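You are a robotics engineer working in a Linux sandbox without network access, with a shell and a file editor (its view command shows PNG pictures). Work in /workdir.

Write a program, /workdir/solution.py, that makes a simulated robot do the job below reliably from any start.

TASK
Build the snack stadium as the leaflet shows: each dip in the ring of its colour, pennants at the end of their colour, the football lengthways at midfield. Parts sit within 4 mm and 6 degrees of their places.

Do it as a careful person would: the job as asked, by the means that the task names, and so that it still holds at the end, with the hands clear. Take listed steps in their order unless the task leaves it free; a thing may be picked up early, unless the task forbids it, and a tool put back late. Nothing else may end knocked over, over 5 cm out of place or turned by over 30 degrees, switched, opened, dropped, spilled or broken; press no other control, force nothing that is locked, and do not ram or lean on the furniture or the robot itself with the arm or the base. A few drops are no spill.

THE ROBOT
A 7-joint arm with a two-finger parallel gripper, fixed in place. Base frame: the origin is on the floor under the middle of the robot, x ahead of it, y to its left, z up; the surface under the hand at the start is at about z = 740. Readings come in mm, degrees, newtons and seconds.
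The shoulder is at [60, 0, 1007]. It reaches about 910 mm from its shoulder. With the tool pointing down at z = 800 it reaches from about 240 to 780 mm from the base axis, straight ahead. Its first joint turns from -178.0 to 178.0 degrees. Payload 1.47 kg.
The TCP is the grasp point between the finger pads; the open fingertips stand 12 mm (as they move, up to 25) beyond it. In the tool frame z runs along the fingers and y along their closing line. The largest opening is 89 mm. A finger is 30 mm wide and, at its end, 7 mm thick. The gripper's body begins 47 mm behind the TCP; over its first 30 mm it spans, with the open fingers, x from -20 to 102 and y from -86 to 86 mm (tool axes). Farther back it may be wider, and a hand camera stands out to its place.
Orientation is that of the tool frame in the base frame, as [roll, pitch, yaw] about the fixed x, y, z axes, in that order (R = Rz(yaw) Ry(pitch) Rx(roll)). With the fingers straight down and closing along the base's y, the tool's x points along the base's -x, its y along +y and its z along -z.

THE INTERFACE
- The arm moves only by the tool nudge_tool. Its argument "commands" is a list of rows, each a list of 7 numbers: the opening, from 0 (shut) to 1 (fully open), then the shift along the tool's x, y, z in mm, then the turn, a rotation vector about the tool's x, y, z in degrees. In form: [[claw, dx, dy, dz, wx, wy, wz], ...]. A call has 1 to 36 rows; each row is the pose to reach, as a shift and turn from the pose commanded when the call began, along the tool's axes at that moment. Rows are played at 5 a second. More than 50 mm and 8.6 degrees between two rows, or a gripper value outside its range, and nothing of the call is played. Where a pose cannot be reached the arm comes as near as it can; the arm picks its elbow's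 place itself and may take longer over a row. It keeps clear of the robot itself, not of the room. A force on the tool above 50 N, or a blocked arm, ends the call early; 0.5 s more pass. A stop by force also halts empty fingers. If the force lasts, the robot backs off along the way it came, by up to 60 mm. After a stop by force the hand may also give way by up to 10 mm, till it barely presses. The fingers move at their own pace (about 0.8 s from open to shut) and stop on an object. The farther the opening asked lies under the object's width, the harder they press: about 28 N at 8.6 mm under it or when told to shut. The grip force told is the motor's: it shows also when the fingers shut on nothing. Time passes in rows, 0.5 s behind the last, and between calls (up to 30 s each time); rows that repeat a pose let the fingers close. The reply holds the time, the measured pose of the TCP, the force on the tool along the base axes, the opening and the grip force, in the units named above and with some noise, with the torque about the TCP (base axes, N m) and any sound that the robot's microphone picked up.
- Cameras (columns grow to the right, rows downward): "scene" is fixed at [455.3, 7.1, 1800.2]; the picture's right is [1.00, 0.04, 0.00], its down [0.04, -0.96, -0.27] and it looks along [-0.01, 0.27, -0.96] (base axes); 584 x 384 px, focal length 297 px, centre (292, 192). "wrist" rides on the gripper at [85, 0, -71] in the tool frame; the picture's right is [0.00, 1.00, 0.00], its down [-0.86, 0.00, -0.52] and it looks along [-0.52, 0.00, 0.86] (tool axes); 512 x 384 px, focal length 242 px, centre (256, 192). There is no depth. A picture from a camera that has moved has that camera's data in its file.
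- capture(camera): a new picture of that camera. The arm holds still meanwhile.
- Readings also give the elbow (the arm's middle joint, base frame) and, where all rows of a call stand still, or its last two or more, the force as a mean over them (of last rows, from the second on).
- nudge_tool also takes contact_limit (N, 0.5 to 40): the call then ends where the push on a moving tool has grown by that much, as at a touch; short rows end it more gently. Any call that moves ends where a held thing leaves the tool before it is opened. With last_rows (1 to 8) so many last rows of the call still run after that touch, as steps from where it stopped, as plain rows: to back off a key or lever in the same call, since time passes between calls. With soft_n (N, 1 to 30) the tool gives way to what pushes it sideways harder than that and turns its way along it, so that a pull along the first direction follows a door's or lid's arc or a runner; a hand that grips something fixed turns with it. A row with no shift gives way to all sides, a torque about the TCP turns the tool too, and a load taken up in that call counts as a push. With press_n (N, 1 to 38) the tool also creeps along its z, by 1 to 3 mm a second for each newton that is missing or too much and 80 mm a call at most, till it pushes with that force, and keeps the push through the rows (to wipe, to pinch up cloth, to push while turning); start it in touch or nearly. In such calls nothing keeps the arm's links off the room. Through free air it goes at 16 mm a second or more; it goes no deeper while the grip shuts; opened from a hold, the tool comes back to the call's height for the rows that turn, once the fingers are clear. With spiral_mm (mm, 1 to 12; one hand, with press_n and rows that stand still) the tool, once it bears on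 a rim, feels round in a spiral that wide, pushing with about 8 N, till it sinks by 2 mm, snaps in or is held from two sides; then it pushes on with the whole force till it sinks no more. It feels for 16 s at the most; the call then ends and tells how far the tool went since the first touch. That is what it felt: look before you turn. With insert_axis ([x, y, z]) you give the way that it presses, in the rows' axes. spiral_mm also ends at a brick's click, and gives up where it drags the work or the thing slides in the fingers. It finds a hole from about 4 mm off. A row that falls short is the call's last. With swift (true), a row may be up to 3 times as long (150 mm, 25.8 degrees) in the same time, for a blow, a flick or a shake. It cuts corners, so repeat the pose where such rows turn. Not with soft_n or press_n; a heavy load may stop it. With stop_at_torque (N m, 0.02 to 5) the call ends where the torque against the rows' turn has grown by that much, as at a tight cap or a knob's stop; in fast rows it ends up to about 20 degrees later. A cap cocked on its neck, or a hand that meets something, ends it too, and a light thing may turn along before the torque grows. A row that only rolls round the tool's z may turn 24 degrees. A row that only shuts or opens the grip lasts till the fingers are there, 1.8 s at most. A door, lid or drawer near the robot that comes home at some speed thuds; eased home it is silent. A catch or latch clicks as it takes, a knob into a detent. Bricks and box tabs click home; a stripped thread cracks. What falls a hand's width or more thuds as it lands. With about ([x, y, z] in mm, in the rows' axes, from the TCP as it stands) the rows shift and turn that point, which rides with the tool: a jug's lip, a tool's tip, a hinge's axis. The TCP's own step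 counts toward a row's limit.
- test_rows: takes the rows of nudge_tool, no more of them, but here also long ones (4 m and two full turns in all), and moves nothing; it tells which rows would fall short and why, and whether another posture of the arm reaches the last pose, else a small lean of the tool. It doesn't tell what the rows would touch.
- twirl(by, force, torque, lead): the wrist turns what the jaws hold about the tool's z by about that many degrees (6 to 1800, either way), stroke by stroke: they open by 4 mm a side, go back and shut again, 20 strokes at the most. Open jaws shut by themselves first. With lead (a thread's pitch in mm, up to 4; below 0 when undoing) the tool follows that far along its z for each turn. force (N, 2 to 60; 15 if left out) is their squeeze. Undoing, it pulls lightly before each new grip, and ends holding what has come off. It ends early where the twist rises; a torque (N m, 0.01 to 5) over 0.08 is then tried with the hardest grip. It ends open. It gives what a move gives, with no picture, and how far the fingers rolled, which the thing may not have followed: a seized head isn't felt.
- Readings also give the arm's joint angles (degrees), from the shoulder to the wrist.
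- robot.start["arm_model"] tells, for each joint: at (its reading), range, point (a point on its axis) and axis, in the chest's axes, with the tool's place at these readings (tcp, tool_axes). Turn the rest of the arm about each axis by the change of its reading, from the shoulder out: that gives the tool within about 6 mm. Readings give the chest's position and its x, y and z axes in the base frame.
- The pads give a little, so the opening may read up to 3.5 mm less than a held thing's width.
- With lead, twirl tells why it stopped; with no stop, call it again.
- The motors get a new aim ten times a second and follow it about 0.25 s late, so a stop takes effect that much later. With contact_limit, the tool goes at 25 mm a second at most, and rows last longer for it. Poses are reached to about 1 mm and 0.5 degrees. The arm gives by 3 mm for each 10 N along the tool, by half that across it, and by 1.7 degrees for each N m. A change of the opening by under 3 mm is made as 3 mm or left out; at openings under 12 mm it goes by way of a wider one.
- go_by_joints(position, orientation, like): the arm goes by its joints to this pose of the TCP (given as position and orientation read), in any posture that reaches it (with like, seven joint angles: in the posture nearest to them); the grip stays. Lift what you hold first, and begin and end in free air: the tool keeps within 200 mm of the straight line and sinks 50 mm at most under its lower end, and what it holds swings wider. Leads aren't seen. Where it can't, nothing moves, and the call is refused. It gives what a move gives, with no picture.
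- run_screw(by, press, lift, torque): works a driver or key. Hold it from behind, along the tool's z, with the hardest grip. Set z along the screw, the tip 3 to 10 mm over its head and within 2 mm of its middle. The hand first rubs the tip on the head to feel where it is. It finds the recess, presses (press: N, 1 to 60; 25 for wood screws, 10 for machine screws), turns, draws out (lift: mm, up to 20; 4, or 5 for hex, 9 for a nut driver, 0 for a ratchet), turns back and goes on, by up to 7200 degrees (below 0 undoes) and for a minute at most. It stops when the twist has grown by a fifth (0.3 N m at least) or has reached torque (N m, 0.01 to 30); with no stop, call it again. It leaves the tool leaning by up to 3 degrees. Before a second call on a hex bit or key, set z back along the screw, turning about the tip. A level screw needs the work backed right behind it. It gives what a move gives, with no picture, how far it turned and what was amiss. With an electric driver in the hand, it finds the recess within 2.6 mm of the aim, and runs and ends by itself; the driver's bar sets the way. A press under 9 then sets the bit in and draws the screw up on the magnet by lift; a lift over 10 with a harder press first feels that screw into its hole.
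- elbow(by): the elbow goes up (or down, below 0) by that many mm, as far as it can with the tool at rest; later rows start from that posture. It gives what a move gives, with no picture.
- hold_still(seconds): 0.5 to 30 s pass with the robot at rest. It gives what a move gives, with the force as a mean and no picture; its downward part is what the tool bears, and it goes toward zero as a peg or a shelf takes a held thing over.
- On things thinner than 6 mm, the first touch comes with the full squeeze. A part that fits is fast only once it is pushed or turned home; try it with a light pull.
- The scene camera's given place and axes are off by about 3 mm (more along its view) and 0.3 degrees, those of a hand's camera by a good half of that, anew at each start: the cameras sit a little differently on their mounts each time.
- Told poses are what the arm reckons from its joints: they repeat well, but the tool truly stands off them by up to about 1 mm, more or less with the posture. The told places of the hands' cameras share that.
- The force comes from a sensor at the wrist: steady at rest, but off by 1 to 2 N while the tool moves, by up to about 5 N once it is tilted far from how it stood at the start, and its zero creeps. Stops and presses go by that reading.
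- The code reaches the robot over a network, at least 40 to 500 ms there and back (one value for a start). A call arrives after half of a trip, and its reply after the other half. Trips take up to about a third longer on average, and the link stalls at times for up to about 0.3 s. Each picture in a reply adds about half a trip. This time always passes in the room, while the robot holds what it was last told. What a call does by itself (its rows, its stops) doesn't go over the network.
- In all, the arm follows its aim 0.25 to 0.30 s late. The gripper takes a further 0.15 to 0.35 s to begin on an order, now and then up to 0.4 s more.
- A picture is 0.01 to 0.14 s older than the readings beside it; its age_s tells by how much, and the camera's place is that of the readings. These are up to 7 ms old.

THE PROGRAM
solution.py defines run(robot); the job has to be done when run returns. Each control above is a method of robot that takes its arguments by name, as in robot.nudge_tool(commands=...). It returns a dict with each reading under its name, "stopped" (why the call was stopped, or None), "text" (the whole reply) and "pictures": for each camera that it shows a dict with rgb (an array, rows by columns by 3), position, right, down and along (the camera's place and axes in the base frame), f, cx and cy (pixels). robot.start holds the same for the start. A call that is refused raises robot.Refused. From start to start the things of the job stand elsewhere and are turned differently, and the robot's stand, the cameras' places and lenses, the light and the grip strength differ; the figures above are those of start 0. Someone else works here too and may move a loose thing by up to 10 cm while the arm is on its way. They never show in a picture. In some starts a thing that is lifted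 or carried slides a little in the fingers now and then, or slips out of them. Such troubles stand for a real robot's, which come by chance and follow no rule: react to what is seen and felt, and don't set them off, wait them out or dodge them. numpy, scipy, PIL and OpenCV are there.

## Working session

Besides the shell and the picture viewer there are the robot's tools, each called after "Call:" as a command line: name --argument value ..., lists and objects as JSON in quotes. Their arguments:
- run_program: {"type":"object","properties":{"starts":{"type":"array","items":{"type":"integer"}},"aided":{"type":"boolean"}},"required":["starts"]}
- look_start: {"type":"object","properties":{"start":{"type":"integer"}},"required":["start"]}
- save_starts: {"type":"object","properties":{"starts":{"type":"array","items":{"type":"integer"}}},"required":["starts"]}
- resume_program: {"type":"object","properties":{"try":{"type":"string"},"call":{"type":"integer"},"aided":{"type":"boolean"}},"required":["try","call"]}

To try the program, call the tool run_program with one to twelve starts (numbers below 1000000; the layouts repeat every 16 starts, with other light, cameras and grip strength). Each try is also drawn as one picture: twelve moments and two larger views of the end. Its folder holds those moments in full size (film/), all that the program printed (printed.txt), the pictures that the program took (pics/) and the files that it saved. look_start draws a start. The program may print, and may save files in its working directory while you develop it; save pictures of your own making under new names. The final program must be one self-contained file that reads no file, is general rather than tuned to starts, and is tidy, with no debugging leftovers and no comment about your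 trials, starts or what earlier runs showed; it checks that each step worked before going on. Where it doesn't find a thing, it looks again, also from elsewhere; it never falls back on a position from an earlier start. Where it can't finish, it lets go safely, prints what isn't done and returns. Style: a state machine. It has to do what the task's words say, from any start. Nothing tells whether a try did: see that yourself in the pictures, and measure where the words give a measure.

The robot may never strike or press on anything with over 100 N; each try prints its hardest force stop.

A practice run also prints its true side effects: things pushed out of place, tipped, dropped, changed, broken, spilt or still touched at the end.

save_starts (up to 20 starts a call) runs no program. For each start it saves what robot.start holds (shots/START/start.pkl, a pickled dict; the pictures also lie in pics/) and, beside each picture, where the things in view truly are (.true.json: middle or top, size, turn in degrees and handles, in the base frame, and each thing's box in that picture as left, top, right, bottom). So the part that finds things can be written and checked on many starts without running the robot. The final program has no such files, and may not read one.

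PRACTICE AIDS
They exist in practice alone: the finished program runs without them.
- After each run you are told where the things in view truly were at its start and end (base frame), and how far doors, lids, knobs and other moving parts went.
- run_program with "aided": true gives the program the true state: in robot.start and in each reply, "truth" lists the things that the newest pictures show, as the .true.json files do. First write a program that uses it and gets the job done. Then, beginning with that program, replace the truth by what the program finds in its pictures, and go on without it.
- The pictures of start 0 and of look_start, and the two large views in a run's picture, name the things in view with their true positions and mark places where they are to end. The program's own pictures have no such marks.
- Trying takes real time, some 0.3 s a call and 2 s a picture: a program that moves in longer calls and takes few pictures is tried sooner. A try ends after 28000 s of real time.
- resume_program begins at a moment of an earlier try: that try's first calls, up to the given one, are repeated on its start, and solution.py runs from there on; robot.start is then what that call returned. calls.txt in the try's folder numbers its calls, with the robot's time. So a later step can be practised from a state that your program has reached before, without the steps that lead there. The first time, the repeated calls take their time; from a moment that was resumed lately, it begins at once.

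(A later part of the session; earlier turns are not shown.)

```bash
cd /workdir && wc -l src/* && cat src/_head.py src/a_geometry.py src/b_shapes.py
```

```text
    12 src/_head.py
    74 src/a_geometry.py
   326 src/b_shapes.py
   288 src/c_vision.py
   132 src/d_parts.py
   111 src/e_hunt.py
   204 src/e_world.py
   146 src/f_arm.py
   147 src/g_plan.py
   570 src/h_job.py
  2010 total
"""Builds the snack stadium of the leaflet."""

from dataclasses import dataclass, field
from enum import Enum, auto
from functools import cached_property, lru_cache
from itertools import chain, islice, product

import cv2
import numpy as np
from scipy.optimize import least_squares
from scipy.spatial import ConvexHull
from scipy.spatial.transform import Rotation
# ---------------------------------------------------------------- geometry

UP = np.array([0.0, 0.0, 1.0])
inv = np.linalg.inv
norm = np.linalg.norm


def pose(position=(0, 0, 0), rotation=np.eye(3)):
    T = np.eye(4)
    T[:3, :3], T[:3, 3] = rotation, position
    return T


def shift(x, y, z):
    return pose((x, y, z))


def turn(axis, degrees):
    return pose(rotation=Rotation.from_euler(axis, degrees, degrees=True).as_matrix())


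def flat(x, y, z, yaw):
    return shift(x, y, z) @ turn("z", yaw)


def raised(T, mm):
    return shift(0, 0, mm) @ T


def twist(step):
    """The pose of six numbers: a shift in mm and a rotation vector in degrees."""
    return pose(step[:3], Rotation.from_rotvec(step[3:], degrees=True).as_matrix())


def twists(steps):
    poses = np.tile(np.eye(4), (len(steps), 1, 1))
    poses[:, :3, :3], poses[:, :3, 3] = Rotation.from_rotvec(steps[:, 3:], degrees=True).as_matrix(), steps[:, :3]
    return poses


def untwist(T):
    return np.r_[T[:3, 3], Rotation.from_matrix(T[:3, :3]).as_rotvec(degrees=True)]


def apply(T, points):
    return np.asarray(points, float) @ T[:3, :3].T + T[:3, 3]


def unit(v):
    return v / np.maximum(norm(v, axis=-1, keepdims=True), 1e-9)


def wrap(degrees):
    return (degrees + 180) % 360 - 180


def bearing(v):
    return np.degrees(np.arctan2(v[1], v[0]))


def swing(a, b):
    """The smallest turn that takes direction a to direction b."""
    axis = np.cross(a, b)
    return twist(np.r_[0, 0, 0, unit(axis) * np.degrees(np.arctan2(norm(axis), a @ b))])


def about(point, T):
    return shift(*point) @ T @ shift(*-np.asarray(point, float))


def gap(A, B):
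    """Distance in mm and angle in degrees between two poses."""
    step = untwist(inv(A) @ B)
    return norm(step[:3]), norm(step[3:])
# ---------------------------------------------------------------- shapes

def rectangle(hx, hy, z, x=0, y=0):
    return np.array([(x + a * hx, y + b * hy, z) for a, b in ((1, 1), (-1, 1), (-1, -1), (1, -1))], float)


def circle(r, z, x=0, y=0, n=16):
    a = np.arange(n) * 2 * np.pi / n
    return np.c_[x + r * np.cos(a), y + r * np.sin(a), np.full(n, z)]


def lattice(*axes):
    return np.stack(np.meshgrid(*axes, indexing="ij"), -1).reshape(-1, len(axes)).astype(float)


def span(low, high, step):
    return np.linspace(low, high, int(np.ceil((high - low) / step)) + 1)


class Shape:
    """A rigid thing in its own frame: edges to look for, convex solids, and spots of known paint."""

    def __init__(self, spacing=2.5, **coats):
        """Coats name the paints of its surface, each with the height where it begins."""
        self.spacing, self.coats = spacing, coats
        self.points = self.directions = self.corners = np.zeros((0, 3))
        self.lathes, self.fillings, self.solids, self.spots, self.marks = [], [], [], [], []

    def edges(self, points, directions):
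        self.points = np.r_[self.points, points]
        self.directions = np.r_[self.directions, unit(np.broadcast_to(directions, points.shape))]

    def line(self, a, b):
        length = norm(b - a)
        rim = min(2.0, 0.3 * length)
        self.edges(a + unit(b - a) * span(rim, length - rim, self.spacing)[:, None], b - a)

    def loop(self, corners):
        for a, b in zip(corners, np.roll(corners, -1, 0)):
            self.line(a, b)

    def ring(self, r, z, x=0, y=0):
        points = circle(r, z, x, y, max(12, int(6.3 * r / self.spacing)))
        self.edges(points, np.cross(UP, points - (x, y, z)))

    def solid(self, *corners):
        corners = np.concatenate(corners)
        self.solids.append((corners, np.unique(ConvexHull(corners).equations.round(4), axis=0)))
        self.corners = np.r_[self.corners, corners]

    def cage(self, a, b):
        self.loop(a)
        self.loop(b)
        for p, q in zip(a, b):
            self.line(p, q)

    def box(self, hx, hy, z0, z1, x=0, y=0, edges=True):
        ends = rectangle(hx, hy, z0, x, y), rectangle(hx, hy, z1, x, y)
        self.solid(*ends)
        if edges:
            self.cage(*ends)

    def lathe(self, radii, heights, frame=np.eye(4)):
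        """A convex body of revolution about the frame's z; its edges depend on the viewpoint."""
        z = span(heights[0], heights[-1], self.spacing)
        r = np.interp(z, heights, radii)
        self.lathes.append((frame, (r[1:] + r[:-1]) / 2, (z[1:] + z[:-1]) / 2, np.diff(r) / np.diff(z)))
        self.solid(*(apply(frame, circle(0.97 * a, b, n=12)) for a, b in list(zip(radii, heights))))

    def filling(self, r, z, brim):
        """The edge of what fills a cup, which shows only against the far wall."""
        self.fillings.append((circle(r, z, n=int(6.3 * r / self.spacing)), r, brim))

    def paint(self, name, xs, ys, zs, weight=1.0):
        """Spots that show this paint, or with a negative weight spots that must not."""
        self.spots.append((name, lattice(xs, ys, zs), weight))

    def mark(self, normal, light, dark, hue=(0.3, 0.4, 0.3)):
        """Spots on one face that are light and dark in this hue; they tell apart poses with the same outline."""
        self.marks.append((np.array(normal, float), hue, light, dark))

    @cached_property
    def middle(self):
        return shift(0, 0, self.corners[:, 2].max() / 2)

    @cached_property
    def skin(self):
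        """Points all over the solids' faces."""
        points = []
        for corners, _ in self.solids:
            for a, b, c in corners[ConvexHull(corners).simplices]:
                n = int(max(norm(b - a), norm(c - a), norm(c - b)) / 6) + 1
                u, v = lattice(range(n + 1), range(n + 1)).T / n
                points.append((a + np.outer(u, b - a) + np.outer(v, c - a))[u + v < 1.001])
        points = np.concatenate(points)
        return points[np.unique(np.round(points / 3), axis=0, return_index=True)[1]]

    @cached_property
    def rests(self):
        """The turns in which it can lie on a level top, and how likely each is."""
        hull, centre = ConvexHull(self.corners), self.skin.mean(0)
        planes, face = np.unique(hull.equations.round(2), axis=0, return_inverse=True)
        a, b, c = self.corners[hull.simplices].transpose(1, 0, 2)
        normals = unit(planes[:, :3])
        feet = centre + normals * ((self.corners - centre) @ normals.T).max(0)[:, None]
        stable = (feet @ hull.equations[:, :3].T + hull.equations[:, 3]).max(1) < 0.5
        weights = np.sqrt(np.bincount(face.ravel(), norm(np.cross(b - a, c - a), axis=1)))[stable]
        return np.array([swing(normal + 1e-6, -UP) for normal in normals[stable]]), weights / weights.sum()

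    def unlike(self, A, B):
        """How far the thing sticks out of itself between two poses, or its ends are apart."""
        step = inv(A) @ B
        return max(-self.depth(apply(step, self.corners)).min(), norm(step[:3, 2] - UP) * self.middle[2, 3])

    def depth(self, points):
        """How deep each point lies inside the solids; below 0 outside."""
        return np.max([-(points @ planes[:, :3].T + planes[:, 3]).max(1) for _, planes in self.solids], 0)

    def outline(self, eye):
        """Edge points and their directions for an eye given in the thing's frame."""
        points, directions = [self.points], [self.directions]
        for frame, r, z, slope in self.lathes:
            e = apply(inv(frame), eye)
            cosine = (r + slope * (e[2] - z)) / max(np.hypot(e[0], e[1]), 1e-6)
            keep = abs(cosine) < 1
            for side in (1, -1):
                a = np.arctan2(e[1], e[0]) + side * np.arccos(cosine[keep])
                p = np.c_[r[keep] * np.cos(a), r[keep] * np.sin(a), z[keep]]
                points.append(apply(frame, p))
                directions.append(unit(np.cross(np.c_[np.cos(a), np.sin(a), -slope[keep]], e - p)) @ frame[:3, :3].T)
        for edge, r, brim in self.fillings:
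            seen = edge + (eye - edge) * (brim - edge[0, 2]) / max(eye[2] - edge[0, 2], 10)
            keep = norm(seen[:, :2], axis=1) < r
            points.append(seen[keep])
            directions.append(unit(np.cross(UP, edge[keep])))
        return np.concatenate(points), np.concatenate(directions)


DECK = 12.0
RINGS = {"red": (-62, 74), "green": (62, 74), "yellow": (-62, -74), "white": (62, -74)}
CORNERS = [(-150, 110), (150, 110), (150, -110), (-150, -110)]
GOAL_PEGS = [(-113, 0), (113, 0)]
TOWER_HEIGHT, WALL_HEIGHT, FOOTBALL_AXIS = 75.0, 58.0, 17.9


def board_shape():
    s = Shape(4)
    s.box(169.4, 129.5, 0, DECK - 0.3, edges=False)
    s.loop(rectangle(169.4, 129.5, DECK - 0.3))
    s.loop(rectangle(132.5, 39.4, DECK + 0.55))
    for colour, (x, y) in RINGS.items():
        s.solid(circle(27.5, DECK, x, y), circle(27.5, DECK + 6, x, y))
        s.paint(colour, span(x - 12, x + 12, 8), span(y - 12, y + 12, 8), [DECK], 0.5)
    for places, half, top, height in ((CORNERS, 6.05, 4.25, 30.3), (GOAL_PEGS, 5.05, 3.2, 12.4)):
        for x, y in places:
            foot, neck, head = (rectangle(w, w, DECK + z, x, y) for w, z in ((half, 0), (half, height - 3.2), (top, height)))
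            s.solid(foot, neck, head)
            s.cage(foot, neck)
    s.paint("grass", span(-83, 83, 18.5), span(-30, 30, 10), [DECK])
    s.paint("blue", [-125, -100], span(-30, 30, 6), [DECK])
    s.paint("orange", [125, 100], span(-30, 30, 6), [DECK])
    s.paint("wood", span(-120, 120, 10), [-116, 116], [DECK])
    return s


def dip_shape(colour):
    s = Shape(slate=0, **{colour: 35})
    s.lathe([22.2, 23.6], [2, 30])
    s.solid(circle(24.6, 31), circle(24.6, 35.4))
    s.ring(21.25, 0.8)
    s.ring(25, 35.5)
    s.ring(22.65, 35.5)
    s.filling(22.35, 32.9, 35.5)
    s.paint(colour, span(-12, 12, 4), span(-12, 12, 4), [35.5])
    return s


def goal_shape():
    s = Shape(yellow=0)
    s.box(13.9, 13.9, 0, 17)
    s.box(4.4, 4.4, 17, 60)
    s.box(5.9, 31.9, 60, 70)
    for y in (-29.25, 29.25):
        s.lathe([2.9, 2.9], [70, 103.2], shift(0, y, 0))
        s.ring(2.9, 103.2, 0, y)
    s.paint("yellow", [-3, 0, 3], span(-28, 28, 3), [70])
    s.paint("yellow", [-11, 11], span(-11, 11, 3), [17], 0.5)
    return s


def football_shape():
    s = Shape(brown=0)
    t = np.sin(np.linspace(-1.4, 1.4, 11))
    s.lathe(21.7 * (1 - abs(t) ** 2.23) ** 0.73, 35.45 * t, shift(0, 0, FOOTBALL_AXIS) @ turn("y", 90))
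    s.paint("brown", span(-16, 16, 4), [-14, -11, 11, 14], [30], 0.6)
    s.paint("brown", [-27, -24, 24, 27], [-3, 0, 3], [28], 0.4)
    s.mark(UP, lattice(span(-10, 10, 2), [0], [39]), lattice(span(-10, 10, 4), [-11, 11], [36]))
    return s


def tower_shape():
    def section(half, slot, z):
        side = [(half, -half, z), (half, -slot, z), (11, -slot, z), (11, slot, z), (half, slot, z)]
        return np.concatenate([apply(turn("z", a), side) for a in (0, 90, 180, 270)])

    s = Shape(slate=0)
    s.loop(section(17.35, 3.5, 0))
    s.loop(section(17.95, 3.5, TOWER_HEIGHT))
    for foot, top in zip(section(17.7, 3.9, 0), section(17.7, 3.9, TOWER_HEIGHT)):
        s.line(foot, top)
    s.ring(6.3, TOWER_HEIGHT)
    s.loop(rectangle(6.5, 6.5, 0))
    s.box(10.95, 10.95, 0.3, TOWER_HEIGHT, edges=False)
    for x, y in lattice([-10.63, 10.63], [-10.63, 10.63]):
        s.box(6.67, 6.67, 0.3, TOWER_HEIGHT, x, y, edges=False)
    s.paint("slate", [-15, -11, -8, 8, 11, 15], [-15, -11, -8, 8, 11, 15], [TOWER_HEIGHT])
    s.mark(-UP, circle(7.6, 0, n=4), rectangle(5.4, 5.4, 0))
    s.mark(UP, rectangle(5.4, 5.4, TOWER_HEIGHT), circle(5.6, TOWER_HEIGHT, n=4))
    return s


def wall_shape(half):
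    s = Shape(grass=0, crowd=9, black=51, wood=57)
    s.box(half, 3, 0.3, WALL_HEIGHT - 0.3)
    s.paint("wood", span(3 - half, half - 3, 2), [0], [WALL_HEIGHT])
    s.paint("wood", np.r_[span(-half - 20, -half - 3, 2), span(half + 3, half + 20, 2)], [0], [WALL_HEIGHT], -0.5)
    for side in (1, -1):
        s.mark((0, side, 0), *(lattice(span(-90, 90, 10), [3 * side], [z]) for z in (5, 53)), hue=(-1, 2, -1))
    return s


def scoreboard_shape():
    s = Shape(black=0)
    section = np.array([(0, 10.7, 0), (0, 10.7, 54), (0, -10.7, 54), (0, -10.7, 0),
                        (0, -3.6, 0), (0, -3.6, 13.6), (0, 3.6, 13.6), (0, 3.6, 0)])
    s.cage(section - (44.6, 0, 0), section + (44.6, 0, 0))
    s.box(44.6, 10.7, 13.6, 54, edges=False)
    for y in (-7.15, 7.15):
        s.box(44.6, 3.55, 0, 13.6, 0, y, edges=False)
    s.paint("black", span(-40, 40, 4), span(-7, 7, 3.5), [54])
    for side in (1, -1):
        s.mark((0, side, 0), *(lattice(span(-38, 38, 2), [10.7 * side], [z]) for z in (45, 9)))
    return s


def pennant_shape(colour):
    """The flag points along x."""
    s = Shape(2, wood=0, **{colour: 55})
    s.lathe([5.85, 5.85], [1, 54.6])
    s.lathe([6.05, 6.05], [54.6, 86.9])
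    for r, z in ((5.85, 0.5), (6.05, 54.6), (6.05, 86.9), (4.2, 89.6)):
        s.ring(r, z)
    s.solid(circle(5.8, 86.9, n=8), circle(4.2, 89.6, n=8))
    flag = np.array([(6, 0, 56.3), (48.8, 0, 70.2), (6, 0, 84.7)])
    s.solid(flag + (0, 1, 0), flag - (0, 1, 0))
    for y in (-1, 1):
        s.line(flag[0] + (0, y, 0), flag[1] + (0, y, 0))
        s.line(flag[1] + (0, y, 0), flag[2] + (0, y, 0))
    s.paint("wood", [-2, 0, 2], [-2, 0, 2], [89])
    s.paint(colour, span(8, 40, 2), [0], [70])
    s.paint(colour, span(8, 20, 2), [0], [64], 0.5)
    s.paint(colour, span(8, 20, 2), [0], [77], 0.5)
    return s


def holder_shape():
    s = Shape(4)
    s.box(82, 22, 0, 28)
    s.paint("wood", span(-76, 76, 6), [-16, -10, 10, 16], [28])
    s.paint("wood", span(-76, 76, 6), [-34, 34], [28], -0.3)
    s.paint("wood", [-94, 94], span(-16, 16, 4), [28], -0.3)
    return s


def rack_bay_shape():
    """The stretch of the rack that bears one wall."""
    s = Shape()
    s.box(80, 20, 0, 7.5)
    for x, y in lattice([-70, 70], [-8, 8]):
        s.box(7, 3.7, 7.5, 24, x, y)
    return s


def leaflet_shape():
    s = Shape(8)
    sheet = apply(turn("x", 60), rectangle(210, 148.5, 0, 0, 148.5))
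    s.loop(sheet)
    s.solid(sheet, sheet[:2] * (1, 1, 0))
    for up in span(15, 280, 45):
        s.paint("paper", span(-195, 195, 15), [up * 0.5], [up * 0.866])
    for up in span(15, 280, 90):
        s.paint("paper", [-235, 235], [up * 0.5], [up * 0.866], -0.5)
    s.paint("paper", span(-195, 195, 15), [-15], [0], -2)
    return s


def fingertip(opening):
    """How far the fingertips stand beyond the TCP."""
    return np.sqrt(3025 - (opening / 2 - 9) ** 2) - 29.9


def fingers_shape(opening):
    """Fingers and their links in the tool frame."""
    s = Shape(5)
    tip, pad = fingertip(opening), opening / 2
    elbow = np.interp(opening, [12, 89], [58, 86]), np.interp(opening, [12, 50, 89], [-42, -50, -68])
    for side in (1, -1):
        def level(half, y0, y1, z):
            return rectangle(half, (y1 - y0) / 2, z, 0, side * (y0 + y1) / 2)
        s.solid(level(15, pad, pad + 7, tip), level(15, pad, pad + 7, tip - 13))
        s.solid(level(15, pad, pad + 13, tip - 13), level(15, pad, pad + 13, tip - 40))
        s.solid(level(15, pad + 2, pad + 13, tip - 40), level(15, pad + 2, pad + 33, tip - 58), level(15, pad + 2, pad + 33, tip - 68))
        s.solid(level(8, pad + 20, pad + 33, tip - 56), level(8, 30, elbow[0], elbow[1] + 4), level(8, 30, elbow[0], elbow[1] - 15))
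    return s


@lru_cache(None)
def hand_shape(opening):
    """Fingers, body, wrist and camera in the tool frame."""
    s = fingers_shape(opening)
    s.box(21, 50, -78, -47, edges=False)
    s.box(47, 50, -150, -78, -9, edges=False)
    s.box(48, 48, -200, -150, edges=False)
    s.box(17, 14, -98, -65, 91, edges=False)
    s.skin = np.concatenate([s.skin] + [circle(r, z, n=60) for r, z in ((100, -207), (124, -247), (100, -290))])
    return s
```

```bash
cd /workdir && cat src/c_vision.py src/d_parts.py
```

```text
# ---------------------------------------------------------------- vision

PAINTS = {"red": (138, 52, 44), "green": (122, 141, 62), "yellow": (193, 150, 43), "white": (208, 202, 191),
          "grass": (57, 116, 61), "blue": (50, 78, 147), "orange": (205, 101, 41), "wood": (193, 166, 121),
          "brown": (100, 58, 38), "slate": (87, 89, 89), "black": (57, 55, 54), "paper": (172, 170, 158),
          "crowd": (150, 147, 145)}
QUARTER = np.array([[0, 1], [-1, 0]])


def tint(rgb):
    """Two ratios of colour, which light and shade hardly change, and the brightness."""
    r, g, b = np.log(np.moveaxis(np.asarray(rgb, np.float32), -1, 0).clip(0) + 15)
    return r - g, b - g, (r + g + b) / 3


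def likeness(tints, paint):
    red, blue, light = tint(PAINTS[paint])
    widths = 0.07 + 0.2 * abs(red), 0.07 + 0.3 * abs(blue), 0.45
    return np.exp(-0.5 * sum(((a - b) / w) ** 2 for a, b, w in zip(tints, (red, blue, light), widths)))


def told_camera(shot):
    return pose(shot["position"], Rotation.from_matrix(np.c_[shot["right"], shot["down"], shot["along"]]).as_matrix())


class Picture:
    """A picture of the wrist camera, with where camera and hand were."""

    def __init__(self, shot, camera, tool, opening):
        self.camera, self.tool = camera, tool
        self.lens = np.array([[shot["f"], 0, shot["cx"] - 0.5], [0, shot["f"], shot["cy"] - 0.5], [0, 0, 1]])
        self.image = cv2.GaussianBlur(np.asarray(shot["rgb"], np.float32), (0, 0), 0.6)
        self.fingers = [(fingers_shape(round(opening)), tool)]
        self.clear = np.zeros(self.image.shape[:2], np.float32)
        self.clear[2:366, 2:-2] = 1
        for corners, _ in self.fingers[0][0].solids:
            cv2.fillConvexPoly(self.clear, cv2.convexHull(self.project(apply(tool, corners)).round().astype(np.int32)), 0)
        self.clear = cv2.erode(self.clear, np.ones((5, 5)))

    @property
    def eye(self):
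        return self.camera[:3, 3]

    @cached_property
    def tints(self):
        return tint(self.image)

    def project(self, points):
        q = apply(inv(self.camera), points) @ self.lens.T
        return q[..., :2] / np.maximum(q[..., 2:], 1.0)

    def inside(self, uv):
        return (uv > 4).all(-1) & (uv[..., 0] < self.image.shape[1] - 5) & (uv[..., 1] < 364)

    def plan_view(self, source, corner, cell, size, z):
        """Source, laid onto a level grid at height z; columns run along x and rows along y."""
        grid = np.array([[cell, 0, corner[0]], [0, cell, corner[1]], [0, 0, z], [0, 0, 1]])
        return cv2.warpPerspective(source, self.lens @ inv(self.camera)[:3] @ grid, tuple(size),
                                   flags=cv2.INTER_LINEAR | cv2.WARP_INVERSE_MAP)


def sample(image, uv):
    uv = uv.astype(np.float32)
    return cv2.remap(image, uv[..., 0], uv[..., 1], cv2.INTER_CUBIC, borderMode=cv2.BORDER_REPLICATE)


def hidden(points, eye, bodies, margin):
    """Which points lie behind the solids of the bodies, each grown by margin."""
    result = np.zeros(len(points), bool)
    for shape, at in bodies:
        p, e = apply(inv(at), points), apply(inv(at), eye)
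        low, high = shape.corners.min(0), shape.corners.max(0)
        middle = (low + high) / 2 - e
        near = np.flatnonzero(norm(np.cross(unit(p - e), middle), axis=1) < norm(high - low) / 2 + 3)
        for _, planes in shape.solids if len(near) else ():
            a = p[near] @ planes[:, :3].T + planes[:, 3] - margin
            b = e @ planes[:, :3].T + planes[:, 3] - margin
            t = a / np.where(a == b, 1e-9, a - b)
            result[near] |= np.where(a > b, t, 0).max(1).clip(0) < np.where(a <= b, t, 1).min(1).clip(None, 1)
    return result


def visible_edges(shape, at, picture, others):
    """The thing's edge points that the picture can show: in space, in the picture, and their normals there."""
    points, directions = shape.outline(apply(inv(at), picture.eye))
    points, directions = apply(at, points), directions @ at[:3, :3].T
    uv = picture.project(points)
    along = picture.project(points + 0.1 * directions) - uv
    keep = picture.inside(uv) & (norm(along, axis=1) * norm(points - picture.eye, axis=1) > 0.02 * picture.lens[0, 0])
    keep[keep] = ~hidden(points[keep], picture.eye, [(shape, at)], -0.2)
    keep[keep] = ~hidden(points[keep] + 3 * unit(picture.eye - points[keep]), picture.eye, others + picture.fingers, 0.7)
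    return points[keep], uv[keep], unit(along[keep]) @ QUARTER


def nearest_edges(picture, uv, normals, reach):
    """Offset along each normal to the likeliest edge within reach, and that edge's strength."""
    steps = np.arange(-reach - 1, reach + 1.01, 0.5)
    across = uv[:, None] + normals[:, None] * steps[:, None]
    along = (normals @ QUARTER)[:, None]
    profile = sum(sample(picture.image, across + k * along) for k in (-1, 0, 1)) / 3
    slope = norm(profile[:, 2:] - profile[:, :-2], axis=2)
    peaks = (slope[:, 1:-1] >= slope[:, 2:]) & (slope[:, 1:-1] > slope[:, :-2])
    rank = peaks * np.sqrt(slope[:, 1:-1]) * np.exp(-0.7 * (steps[2:-2] / reach) ** 2)
    best, rows = rank.argmax(1) + 1, np.arange(len(uv))
    a, b, c = (slope[rows, best + k] for k in (-1, 0, 1))
    return steps[best + 1] + 0.25 * (a - c) / np.minimum(a - 2 * b + c, -1e-6), b * peaks.any(1)


@lru_cache(None)
def scatter(x=0, y=0, z=0, pitch=0, yaw=0):
    """A grid of small moves that reaches this far (mm, degrees) each way."""
    steps = [span(-far, far, step) if far else [0] for far, step in ((x, 1), (y, 1), (z, 1), (0, 1), (pitch, 2), (yaw, 2))]
    return np.array([twist(step) for step in lattice(*steps)])


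def seek(shape, start, pictures, moves, others=()):
    """Of the start moved by each of the moves (base frame), the pose whose edges lie best on the pictures'."""
    scores = np.zeros(len(moves))
    for picture in pictures:
        points, _, normals = visible_edges(shape, start, picture, list(others))
        if len(points) >= 25:
            chosen = slice(None, None, len(points) // 150 + 1)
            uv = picture.project(points[chosen] @ moves[:, :3, :3].transpose(0, 2, 1) + moves[:, None, :3, 3])
            across, along = (norm(sample(picture.image, uv + d) - sample(picture.image, uv - d), axis=2)
                             for d in (normals[chosen], normals[chosen] @ QUARTER))
            scores += ((across - along).clip(0) / (across + 15)).mean(1)
    poses = moves @ start
    return poses[np.argmax(scores - 0.001 * norm(poses[:, :3, 3] - start[:3, 3], axis=1))]


@dataclass
class Fit:
    at: np.ndarray
    support: float = 0.0
    count: int = 0


def fit(shape, start, pictures, spread, others=(), frame=None, reaches=(4, 3, 2, 1.5, 1.5), prior=None):
    """Draw the thing's edges onto those in the pictures.

    Spread tells how far (mm and degrees, along and about the frame's axes) it may be from the prior pose.
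    """
    prior = start if prior is None else prior
    frame = prior if frame is None else frame
    stiffness = np.diag(1 / np.square(spread))
    result = Fit(start)
    for reach in reaches:
        rows, offsets, strengths = [], [], []
        for picture in pictures:
            points, uv, normals = visible_edges(shape, result.at, picture, list(others))
            if len(points) == 0:
                continue
            offset, strength = nearest_edges(picture, uv, normals, reach)
            pull = np.stack([((picture.project(points + 0.01 * axis) - uv) * normals).sum(1) * 100 for axis in frame[:3, :3].T], 1)
            rows.append(np.c_[pull, np.radians(np.cross(apply(inv(frame), points), pull))])
            offsets.append(offset)
            strengths.append(strength)
        if sum(map(len, rows)) < 8:
            return Fit(start)
        J, offset, strength = map(np.concatenate, (rows, offsets, strengths))
        so_far = untwist(inv(frame) @ result.at @ inv(prior) @ frame)
        trust = np.clip((strength - 2) / 12, 0, 1)
        step = np.zeros(6)
        for _ in range(6):
            weight = trust / (1 + ((offset - J @ step) / (0.3 * reach)) ** 2) ** 2 / reach ** 2 * 2
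            information = J.T @ (J * weight[:, None])
            step = np.linalg.solve(information + stiffness, J.T @ (weight * offset) - stiffness @ so_far)
        good = (abs(offset - J @ step) < 0.7) * np.clip((strength - 2) / 6, 0, 1)
        result = Fit(frame @ twist(step) @ inv(frame) @ result.at, good.mean(), len(good))
    return result


def calibrate(pictures, fits):
    """How the wrist camera sits off its told place, from views of one thing out of different directions."""
    def misfit(x):
        mount, thing = twist(x[:6]), fits[0].at @ twist(x[6:])
        terms = [x[:6] / [1.5, 1.5, 1.5, 0.15, 0.15, 0.15]]
        for picture, seen in zip(pictures, fits):
            error = untwist(inv(thing) @ picture.camera @ mount @ inv(picture.camera) @ seen.at)
            terms.append(error / [0.3, 0.3, 0.3, 0.07, 0.07, 0.05])
        return np.concatenate(terms)

    best = least_squares(misfit, np.zeros(12), loss="soft_l1", f_scale=2).x
    return twist(best[:6]), fits[0].at @ twist(best[6:])


def paint_match(shape, at, pictures, others=()):
    """How well the thing's painted spots show their paints, from 0 to 1."""
    total = weights = 0.0
    for paint, spots, weight in shape.spots:
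        points, seen = apply(at, spots), []
        for picture in pictures:
            uv = picture.project(points)
            shown = picture.inside(uv) & ~hidden(points + UP, picture.eye, list(others) + picture.fingers, 0.5)
            if shown.any():
                seen.extend(likeness(tint(sample(picture.image, uv[None, shown])), paint)[0])
        if seen:
            total, weights = total + weight * np.mean(seen), weights + max(weight, 0)
    return total / max(weights, 0.1)


def mark_match(shape, at, pictures, others):
    """Above 0 where the thing's marks show as they should, below 0 where they don't; squarer and nearer views count more."""
    total = 0.0
    for picture in pictures:
        for normal, hue, *spots in shape.marks:
            spots = [apply(at, points) for points in spots]
            sight = picture.eye - spots[0].mean(0)
            weight = (max(at[:3, :3] @ normal @ unit(sight), 0) * 250 / norm(sight)) ** 2
            shown = [points[picture.inside(picture.project(points)) & ~hidden(points + 3 * unit(sight), picture.eye, others + picture.fingers, 1)]
                     for points in spots]
            if weight > 0.02 and all(len(part) > 0.6 * len(points) for part, points in zip(shown, spots)):
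                light, dark = (np.mean(np.log(sample(picture.image, picture.project(points)[None]).clip(0) + 15) @ hue) for points in shown)
                total += weight * (light - dark - 0.05)
    return total


def edge_tensor(image):
    """Each pixel's slope of colour: its direction as a doubled angle (two maps) and its squared strength."""
    gx, gy = (cv2.Sobel(image, -1, *order, scale=0.25) for order in ((1, 0), (0, 1)))
    return np.dstack([part @ np.ones(3, np.float32) for part in (gx * gx - gy * gy, 2 * gx * gy, gx * gx + gy * gy)])


class Sweep:
    """Several pictures laid onto level grids: whatever lies at a grid's height looks the same in all of them."""

    def __init__(self, pictures, middle, half, cell):
        self.pictures, self.cell = pictures, cell
        self.corner = np.asarray(middle[:2]) - half
        self.size = np.full(2, int(2 * half / cell) + 1)
        self.levels = {}

    def cover(self, z):
        return [picture.plan_view(picture.clear, self.corner, self.cell, self.size, z) for picture in self.pictures]

    def level(self, z):
        """Edge directions as doubled angles (two maps)."""
        if z not in self.levels:
            edges, cover = np.zeros((*self.size, 2), np.float32), self.cover(z)
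            for picture, weight in zip(self.pictures, cover):
                x, y, width, height = cv2.boundingRect((weight > 0).astype(np.uint8))
                if width:
                    size, window = np.array([width, height]), np.s_[y:y + height, x:x + width]
                    fine = picture.plan_view(picture.image, self.corner + self.cell * np.array([x - 0.25, y - 0.25]), self.cell / 2, 2 * size, z)
                    tensor = cv2.GaussianBlur(cv2.resize(edge_tensor(fine), tuple(size), interpolation=cv2.INTER_AREA), (3, 3), 0.6)
                    edges[window] += tensor[..., :2] * (weight[window] / (tensor[..., 2] + 150))[..., None]
            self.levels[z] = edges / (sum(cover) + 0.2)[..., None]
        return self.levels[z]

    def painted(self, paint, z):
        cover = self.cover(z)
        views = (picture.plan_view(likeness(picture.tints, paint).astype(np.float32), self.corner, self.cell, self.size, z)
                 for picture in self.pictures)
        return sum(view * weight for view, weight in zip(views, cover)) / (sum(cover) + 0.2)

    def correlate(self, source, points, weights):
        cells = np.round(points[:, :2] / self.cell).astype(int)
        radius = abs(cells).max()
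        kernel = np.zeros((2 * radius + 1,) * 2, np.float32)
        np.add.at(kernel, (cells[:, 1] + radius, cells[:, 0] + radius), weights)
        return cv2.filter2D(source.astype(np.float32), -1, kernel, borderType=cv2.BORDER_CONSTANT)

    def candidates(self, shape, rest, period, most):
        """The likeliest poses of a thing that lies as in rest, but anywhere and turned by up to period degrees."""
        points, directions = shape.outline(apply(inv(rest), rest[:3, 3] + 1e4 * UP))
        points, directions = apply(rest, points), directions @ rest[:3, :3].T
        eyes = circle(300, rest[2, 3] + 600, n=5)
        keep = (abs(directions[:, 2]) < 0.3) & (sum(~hidden(points, eye, [(shape, rest)], -1.5) for eye in eyes) >= 4)
        points, doubled = points[keep], 2 * np.arctan2(directions[keep, 1], directions[keep, 0]) + np.pi
        heights = 3 * np.round(points[:, 2] / 3)
        levels, counts = np.unique(heights, return_counts=True)
        levels = levels[counts > 0.25 * counts.max()]
        paints = [(self.painted(paint, 3 * round(apply(rest, spots)[:, 2].mean() / 3)), apply(rest, spots), weight)
                  for paint, spots, weight in shape.spots]
        size = norm(points[:, :2], axis=1).max()
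        yaws = span(0, period, np.degrees(2.5 * self.cell / size))[:-1] if period else [0]
        best, which = np.zeros((2, *self.size), np.float32)
        for yaw in yaws:
            turned, angles = apply(turn("z", yaw), points), doubled + 2 * np.radians(yaw)
            edge = sum(self.correlate(self.level(z)[..., k], turned[heights == z], wave(angles[heights == z]) / np.isin(heights, levels).sum())
                       for z in levels for k, wave in enumerate((np.cos, np.sin)))
            colour = sum(self.correlate(source, apply(turn("z", yaw), spots), weight / len(spots)) for source, spots, weight in paints)
            score = edge.clip(0) * colour.clip(0) / sum(max(weight, 0) for *_, weight in paints)
            best, which = np.maximum(best, score), np.where(score > best, yaw, which)
        rows, columns = np.nonzero((best == cv2.dilate(best, np.ones((9, 9)))) & (best > 0.01))
        order = np.argsort(-best[rows, columns])[:most]
        return [(best[r, c], flat(*self.corner + self.cell * np.array([c, r]), 0, which[r, c]) @ rest)
                for r, c in zip(rows[order], columns[order])]
# ---------------------------------------------------------------- parts and their places

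FLIP = turn("x", 180)
PADS = (0, 0, 12)


@dataclass(eq=False)
class Grip:
    tool: np.ndarray
    width: float
    cost: float
    makeshift: bool = False


@dataclass(eq=False)
class Pinch:
    """A spot of a part that may come between the pads, however it lies. Line has its y along the closing line."""
    line: np.ndarray
    width: float
    cost: float
    skew: float = 0             # how far along the line's z the two touched spots lie off it


def grips(width, heights, tilts, yaws=(0,), xs=(0,), cost=0.0):
    """Grips from above, the preferred values first. Tilt raises the camera's side about the closing line."""
    return [Grip(turn("z", yaw) @ shift(x, 0, height) @ FLIP @ about(PADS, turn("y", tilt)), width,
                 cost + 0.7 * i + 0.6 * j + 0.3 * k + 1.5 * n)
            for i, height in enumerate(heights) for j, tilt in enumerate(tilts)
            for k, x in enumerate(xs) for n, yaw in enumerate(yaws)]


def pinches(width, lines, zs, xs=(0,), ys=(0,), cost=0.0):
    return [Pinch(shift(*point) @ line, width, cost + 0.3 * i) for line in lines for i, point in enumerate(lattice(xs, ys, zs))]


def wall_pinches():
    """By its faces, by its long edges, or across those edges at a slant."""
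    slanted = [Pinch(shift(0, 0, WALL_HEIGHT / 2) @ turn("x", 90 + side * np.degrees(roll)), WALL_HEIGHT * np.cos(roll) + 6 * np.sin(roll),
                     6 * roll, WALL_HEIGHT / 2 * np.sin(roll) - 3 * np.cos(roll)) for roll in (0.3, 0.5) for side in (1, -1)]
    return pinches(6, [ACROSS_Y], (47, 11, 53, 5)) + pinches(WALL_HEIGHT, [ACROSS_Z], [WALL_HEIGHT / 2]) + slanted


@dataclass(eq=False)
class Kind:
    name: str
    shape: Shape
    period: int                 # it looks the same after this turn; 0 for a round thing
    cell: float = 2             # the grid on which it is searched
    faint: float = 1            # the share of the usual evidence that is enough to find it
    stands: float = 0           # height of its foot over the table as it is supplied
    grips: list = field(default_factory=list)
    pinches: list = field(default_factory=list)
    rests: tuple = ()           # ways to lay it on the table, each with the regrips still needed to stand it up
    entry: float = 0            # how far over its seat it first meets what takes it
    squeeze: float = 12         # how far under its width the jaws are asked to shut
    press: float = 6            # the push that counts as a touch
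    wobble: float = 0.3         # how freely it turns about the upright between the pads
    tolerance: float = 3.5      # how far off its place it may seem and still be left

    @property
    def turns(self):
        return [turn("z", angle) for angle in range(0, 360, self.period or 15)]

    @property
    def twins(self):
        """Turns that leave its outline as it is, so that only its marks tell them apart."""
        if self is FOOTBALL:
            return [about((0, 0, FOOTBALL_AXIS), turn("x", angle)) for angle in range(0, 360, 6)]
        return [np.eye(4)] + [about(self.shape.middle[:3, 3], FLIP)] * bool(self.shape.marks)


TILTS = (0, 10, 20, 28, 35, 42, -10, -20)
ACROSS_X, ACROSS_Y, ACROSS_Z = turn("z", 90), np.eye(4), turn("x", 90)
UPRIGHT = ((0, np.eye(4)),)
ON_SIDE = ((1, turn("y", 90)), (1, turn("y", -90)))
ON_FACE = ((2, turn("x", 90)), (2, turn("x", -90)))

BOARD = Kind("board", board_shape(), 360, cell=8)
LEAFLET = Kind("leaflet", leaflet_shape(), 100, cell=8, faint=0.7)          # it stands facing the robot, give or take 50 degrees
HOLDER = Kind("pennant holder", holder_shape(), 180, cell=3)
RACK_BAY = rack_bay_shape()
DIPS = {colour: Kind(colour + " dip", dip_shape(colour), 0, entry=6, squeeze=5, press=4,
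                     grips=grips(50, (35, 39), (0, 10, 20, 30, -10)), rests=UPRIGHT + ON_SIDE,
                     pinches=pinches(49, [ACROSS_Y], (27, 22)) + pinches(35.5, [ACROSS_Z], [18], cost=2)) for colour in RINGS}
GOAL = Kind("goal post", goal_shape(), 180, entry=12.4, rests=UPRIGHT + ON_SIDE,
            grips=grips(12, (72, 78), TILTS, yaws=(90,)) + grips(64, (80, 88), TILTS, cost=5),
            pinches=pinches(9, [ACROSS_Y, ACROSS_X], (36, 30, 42)) + pinches(28, [ACROSS_Y, ACROSS_X], [12], cost=1)
            + pinches(64, [ACROSS_Y], [65], xs=(3, -3), cost=1) + pinches(12, [ACROSS_X], [65], cost=1))
FOOTBALL = Kind("football", football_shape(), 180, entry=1, squeeze=5.4, press=3, wobble=2, tolerance=2.3,
                grips=grips(43.4, (29, 32), (0, 10, 20, 30, -10)),
                rests=[(abs(roll) / 60, turn("x", roll)) for roll in (0, 60, -60, 120, -120)],
                pinches=pinches(43.4, [turn("x", roll) for roll in range(0, 180, 10)], [FOOTBALL_AXIS]))
TOWER = Kind("tower", tower_shape(), 90, entry=30.3, grips=grips(36, (66, 73), TILTS), rests=UPRIGHT + ON_SIDE,
             pinches=pinches(36, [ACROSS_Y], (45, 30, 58, 17)) + pinches(75, [ACROSS_Z], [37.5], cost=2))
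LONG_WALL = Kind("long wall", wall_shape(137.6), 180, cell=3, stands=8, entry=TOWER_HEIGHT, rests=ON_FACE, pinches=wall_pinches(),
                 grips=grips(6, (54, 58, 62, 66), (22, 15, 30, 5, 42, -15, -25), xs=(20, 12)))
SHORT_WALL = Kind("short wall", wall_shape(97.6), 180, cell=3, stands=8, entry=TOWER_HEIGHT, rests=ON_FACE, pinches=wall_pinches(),
                  grips=grips(6, (54, 58, 62, 65), (8, 15, 0, 25, 40, -15, -25), xs=(15, 20, 26)))
SCOREBOARD = Kind("scoreboard", scoreboard_shape(), 180, entry=14, tolerance=2.3, grips=grips(22, (50, 56), TILTS),
                  rests=UPRIGHT + ON_SIDE + ON_FACE,
                  pinches=pinches(22, [ACROSS_Y], (36, 24), xs=(0, 20, -20)) + pinches(54, [ACROSS_Z], [27], xs=(0, 15, -15)))
PENNANTS = {colour: Kind(colour + " pennant", pennant_shape(colour), 360, stands=6, entry=23, wobble=4,
                         grips=grips(12.2, (79, 85), TILTS, yaws=(0, 180)), rests=ON_FACE,
                         pinches=pinches(12, [turn("z", roll) for roll in range(0, 180, 6)], (50, 44, 38, 70, 25)))
            for colour in ("blue", "orange")}
WALLS = (LONG_WALL, SHORT_WALL)


@dataclass(eq=False)
class Slot:
    step: int
    kind: Kind
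    seat: np.ndarray
    attempts: int = 0

    def __str__(self):
        return "the {} at ({:.0f}, {:.0f}) on the board".format(self.kind.name, *self.seat[:2, 3])


def leaflet_steps():
    """Every part's seat on the board, whose x runs from the blue end to the orange one, in the leaflet's order."""
    slots = [Slot(2, DIPS[colour], shift(x, y, DECK + 0.5)) for colour, (x, y) in RINGS.items()]
    slots += [Slot(3, GOAL, shift(x, y, DECK + 0.5)) for x, y in GOAL_PEGS]
    slots += [Slot(4, FOOTBALL, shift(0, 0, DECK + 0.5))]
    slots += [Slot(5, TOWER, shift(x, y, DECK)) for x, y in CORNERS]
    slots += [Slot(6, LONG_WALL, shift(0, y, DECK)) for y in (110, -110)]
    slots += [Slot(6, SHORT_WALL, flat(x, 0, DECK, 90)) for x in (150, -150)]
    slots += [Slot(7, SCOREBOARD, shift(0, 110, DECK + WALL_HEIGHT - SCOREBOARD.entry))]
    for x, y in CORNERS:
        kind = PENNANTS["orange" if x > 0 else "blue"]
        slots.append(Slot(8, kind, flat(x, y, DECK + TOWER_HEIGHT - kind.entry, 0 if x > 0 else 180)))
    return slots
```

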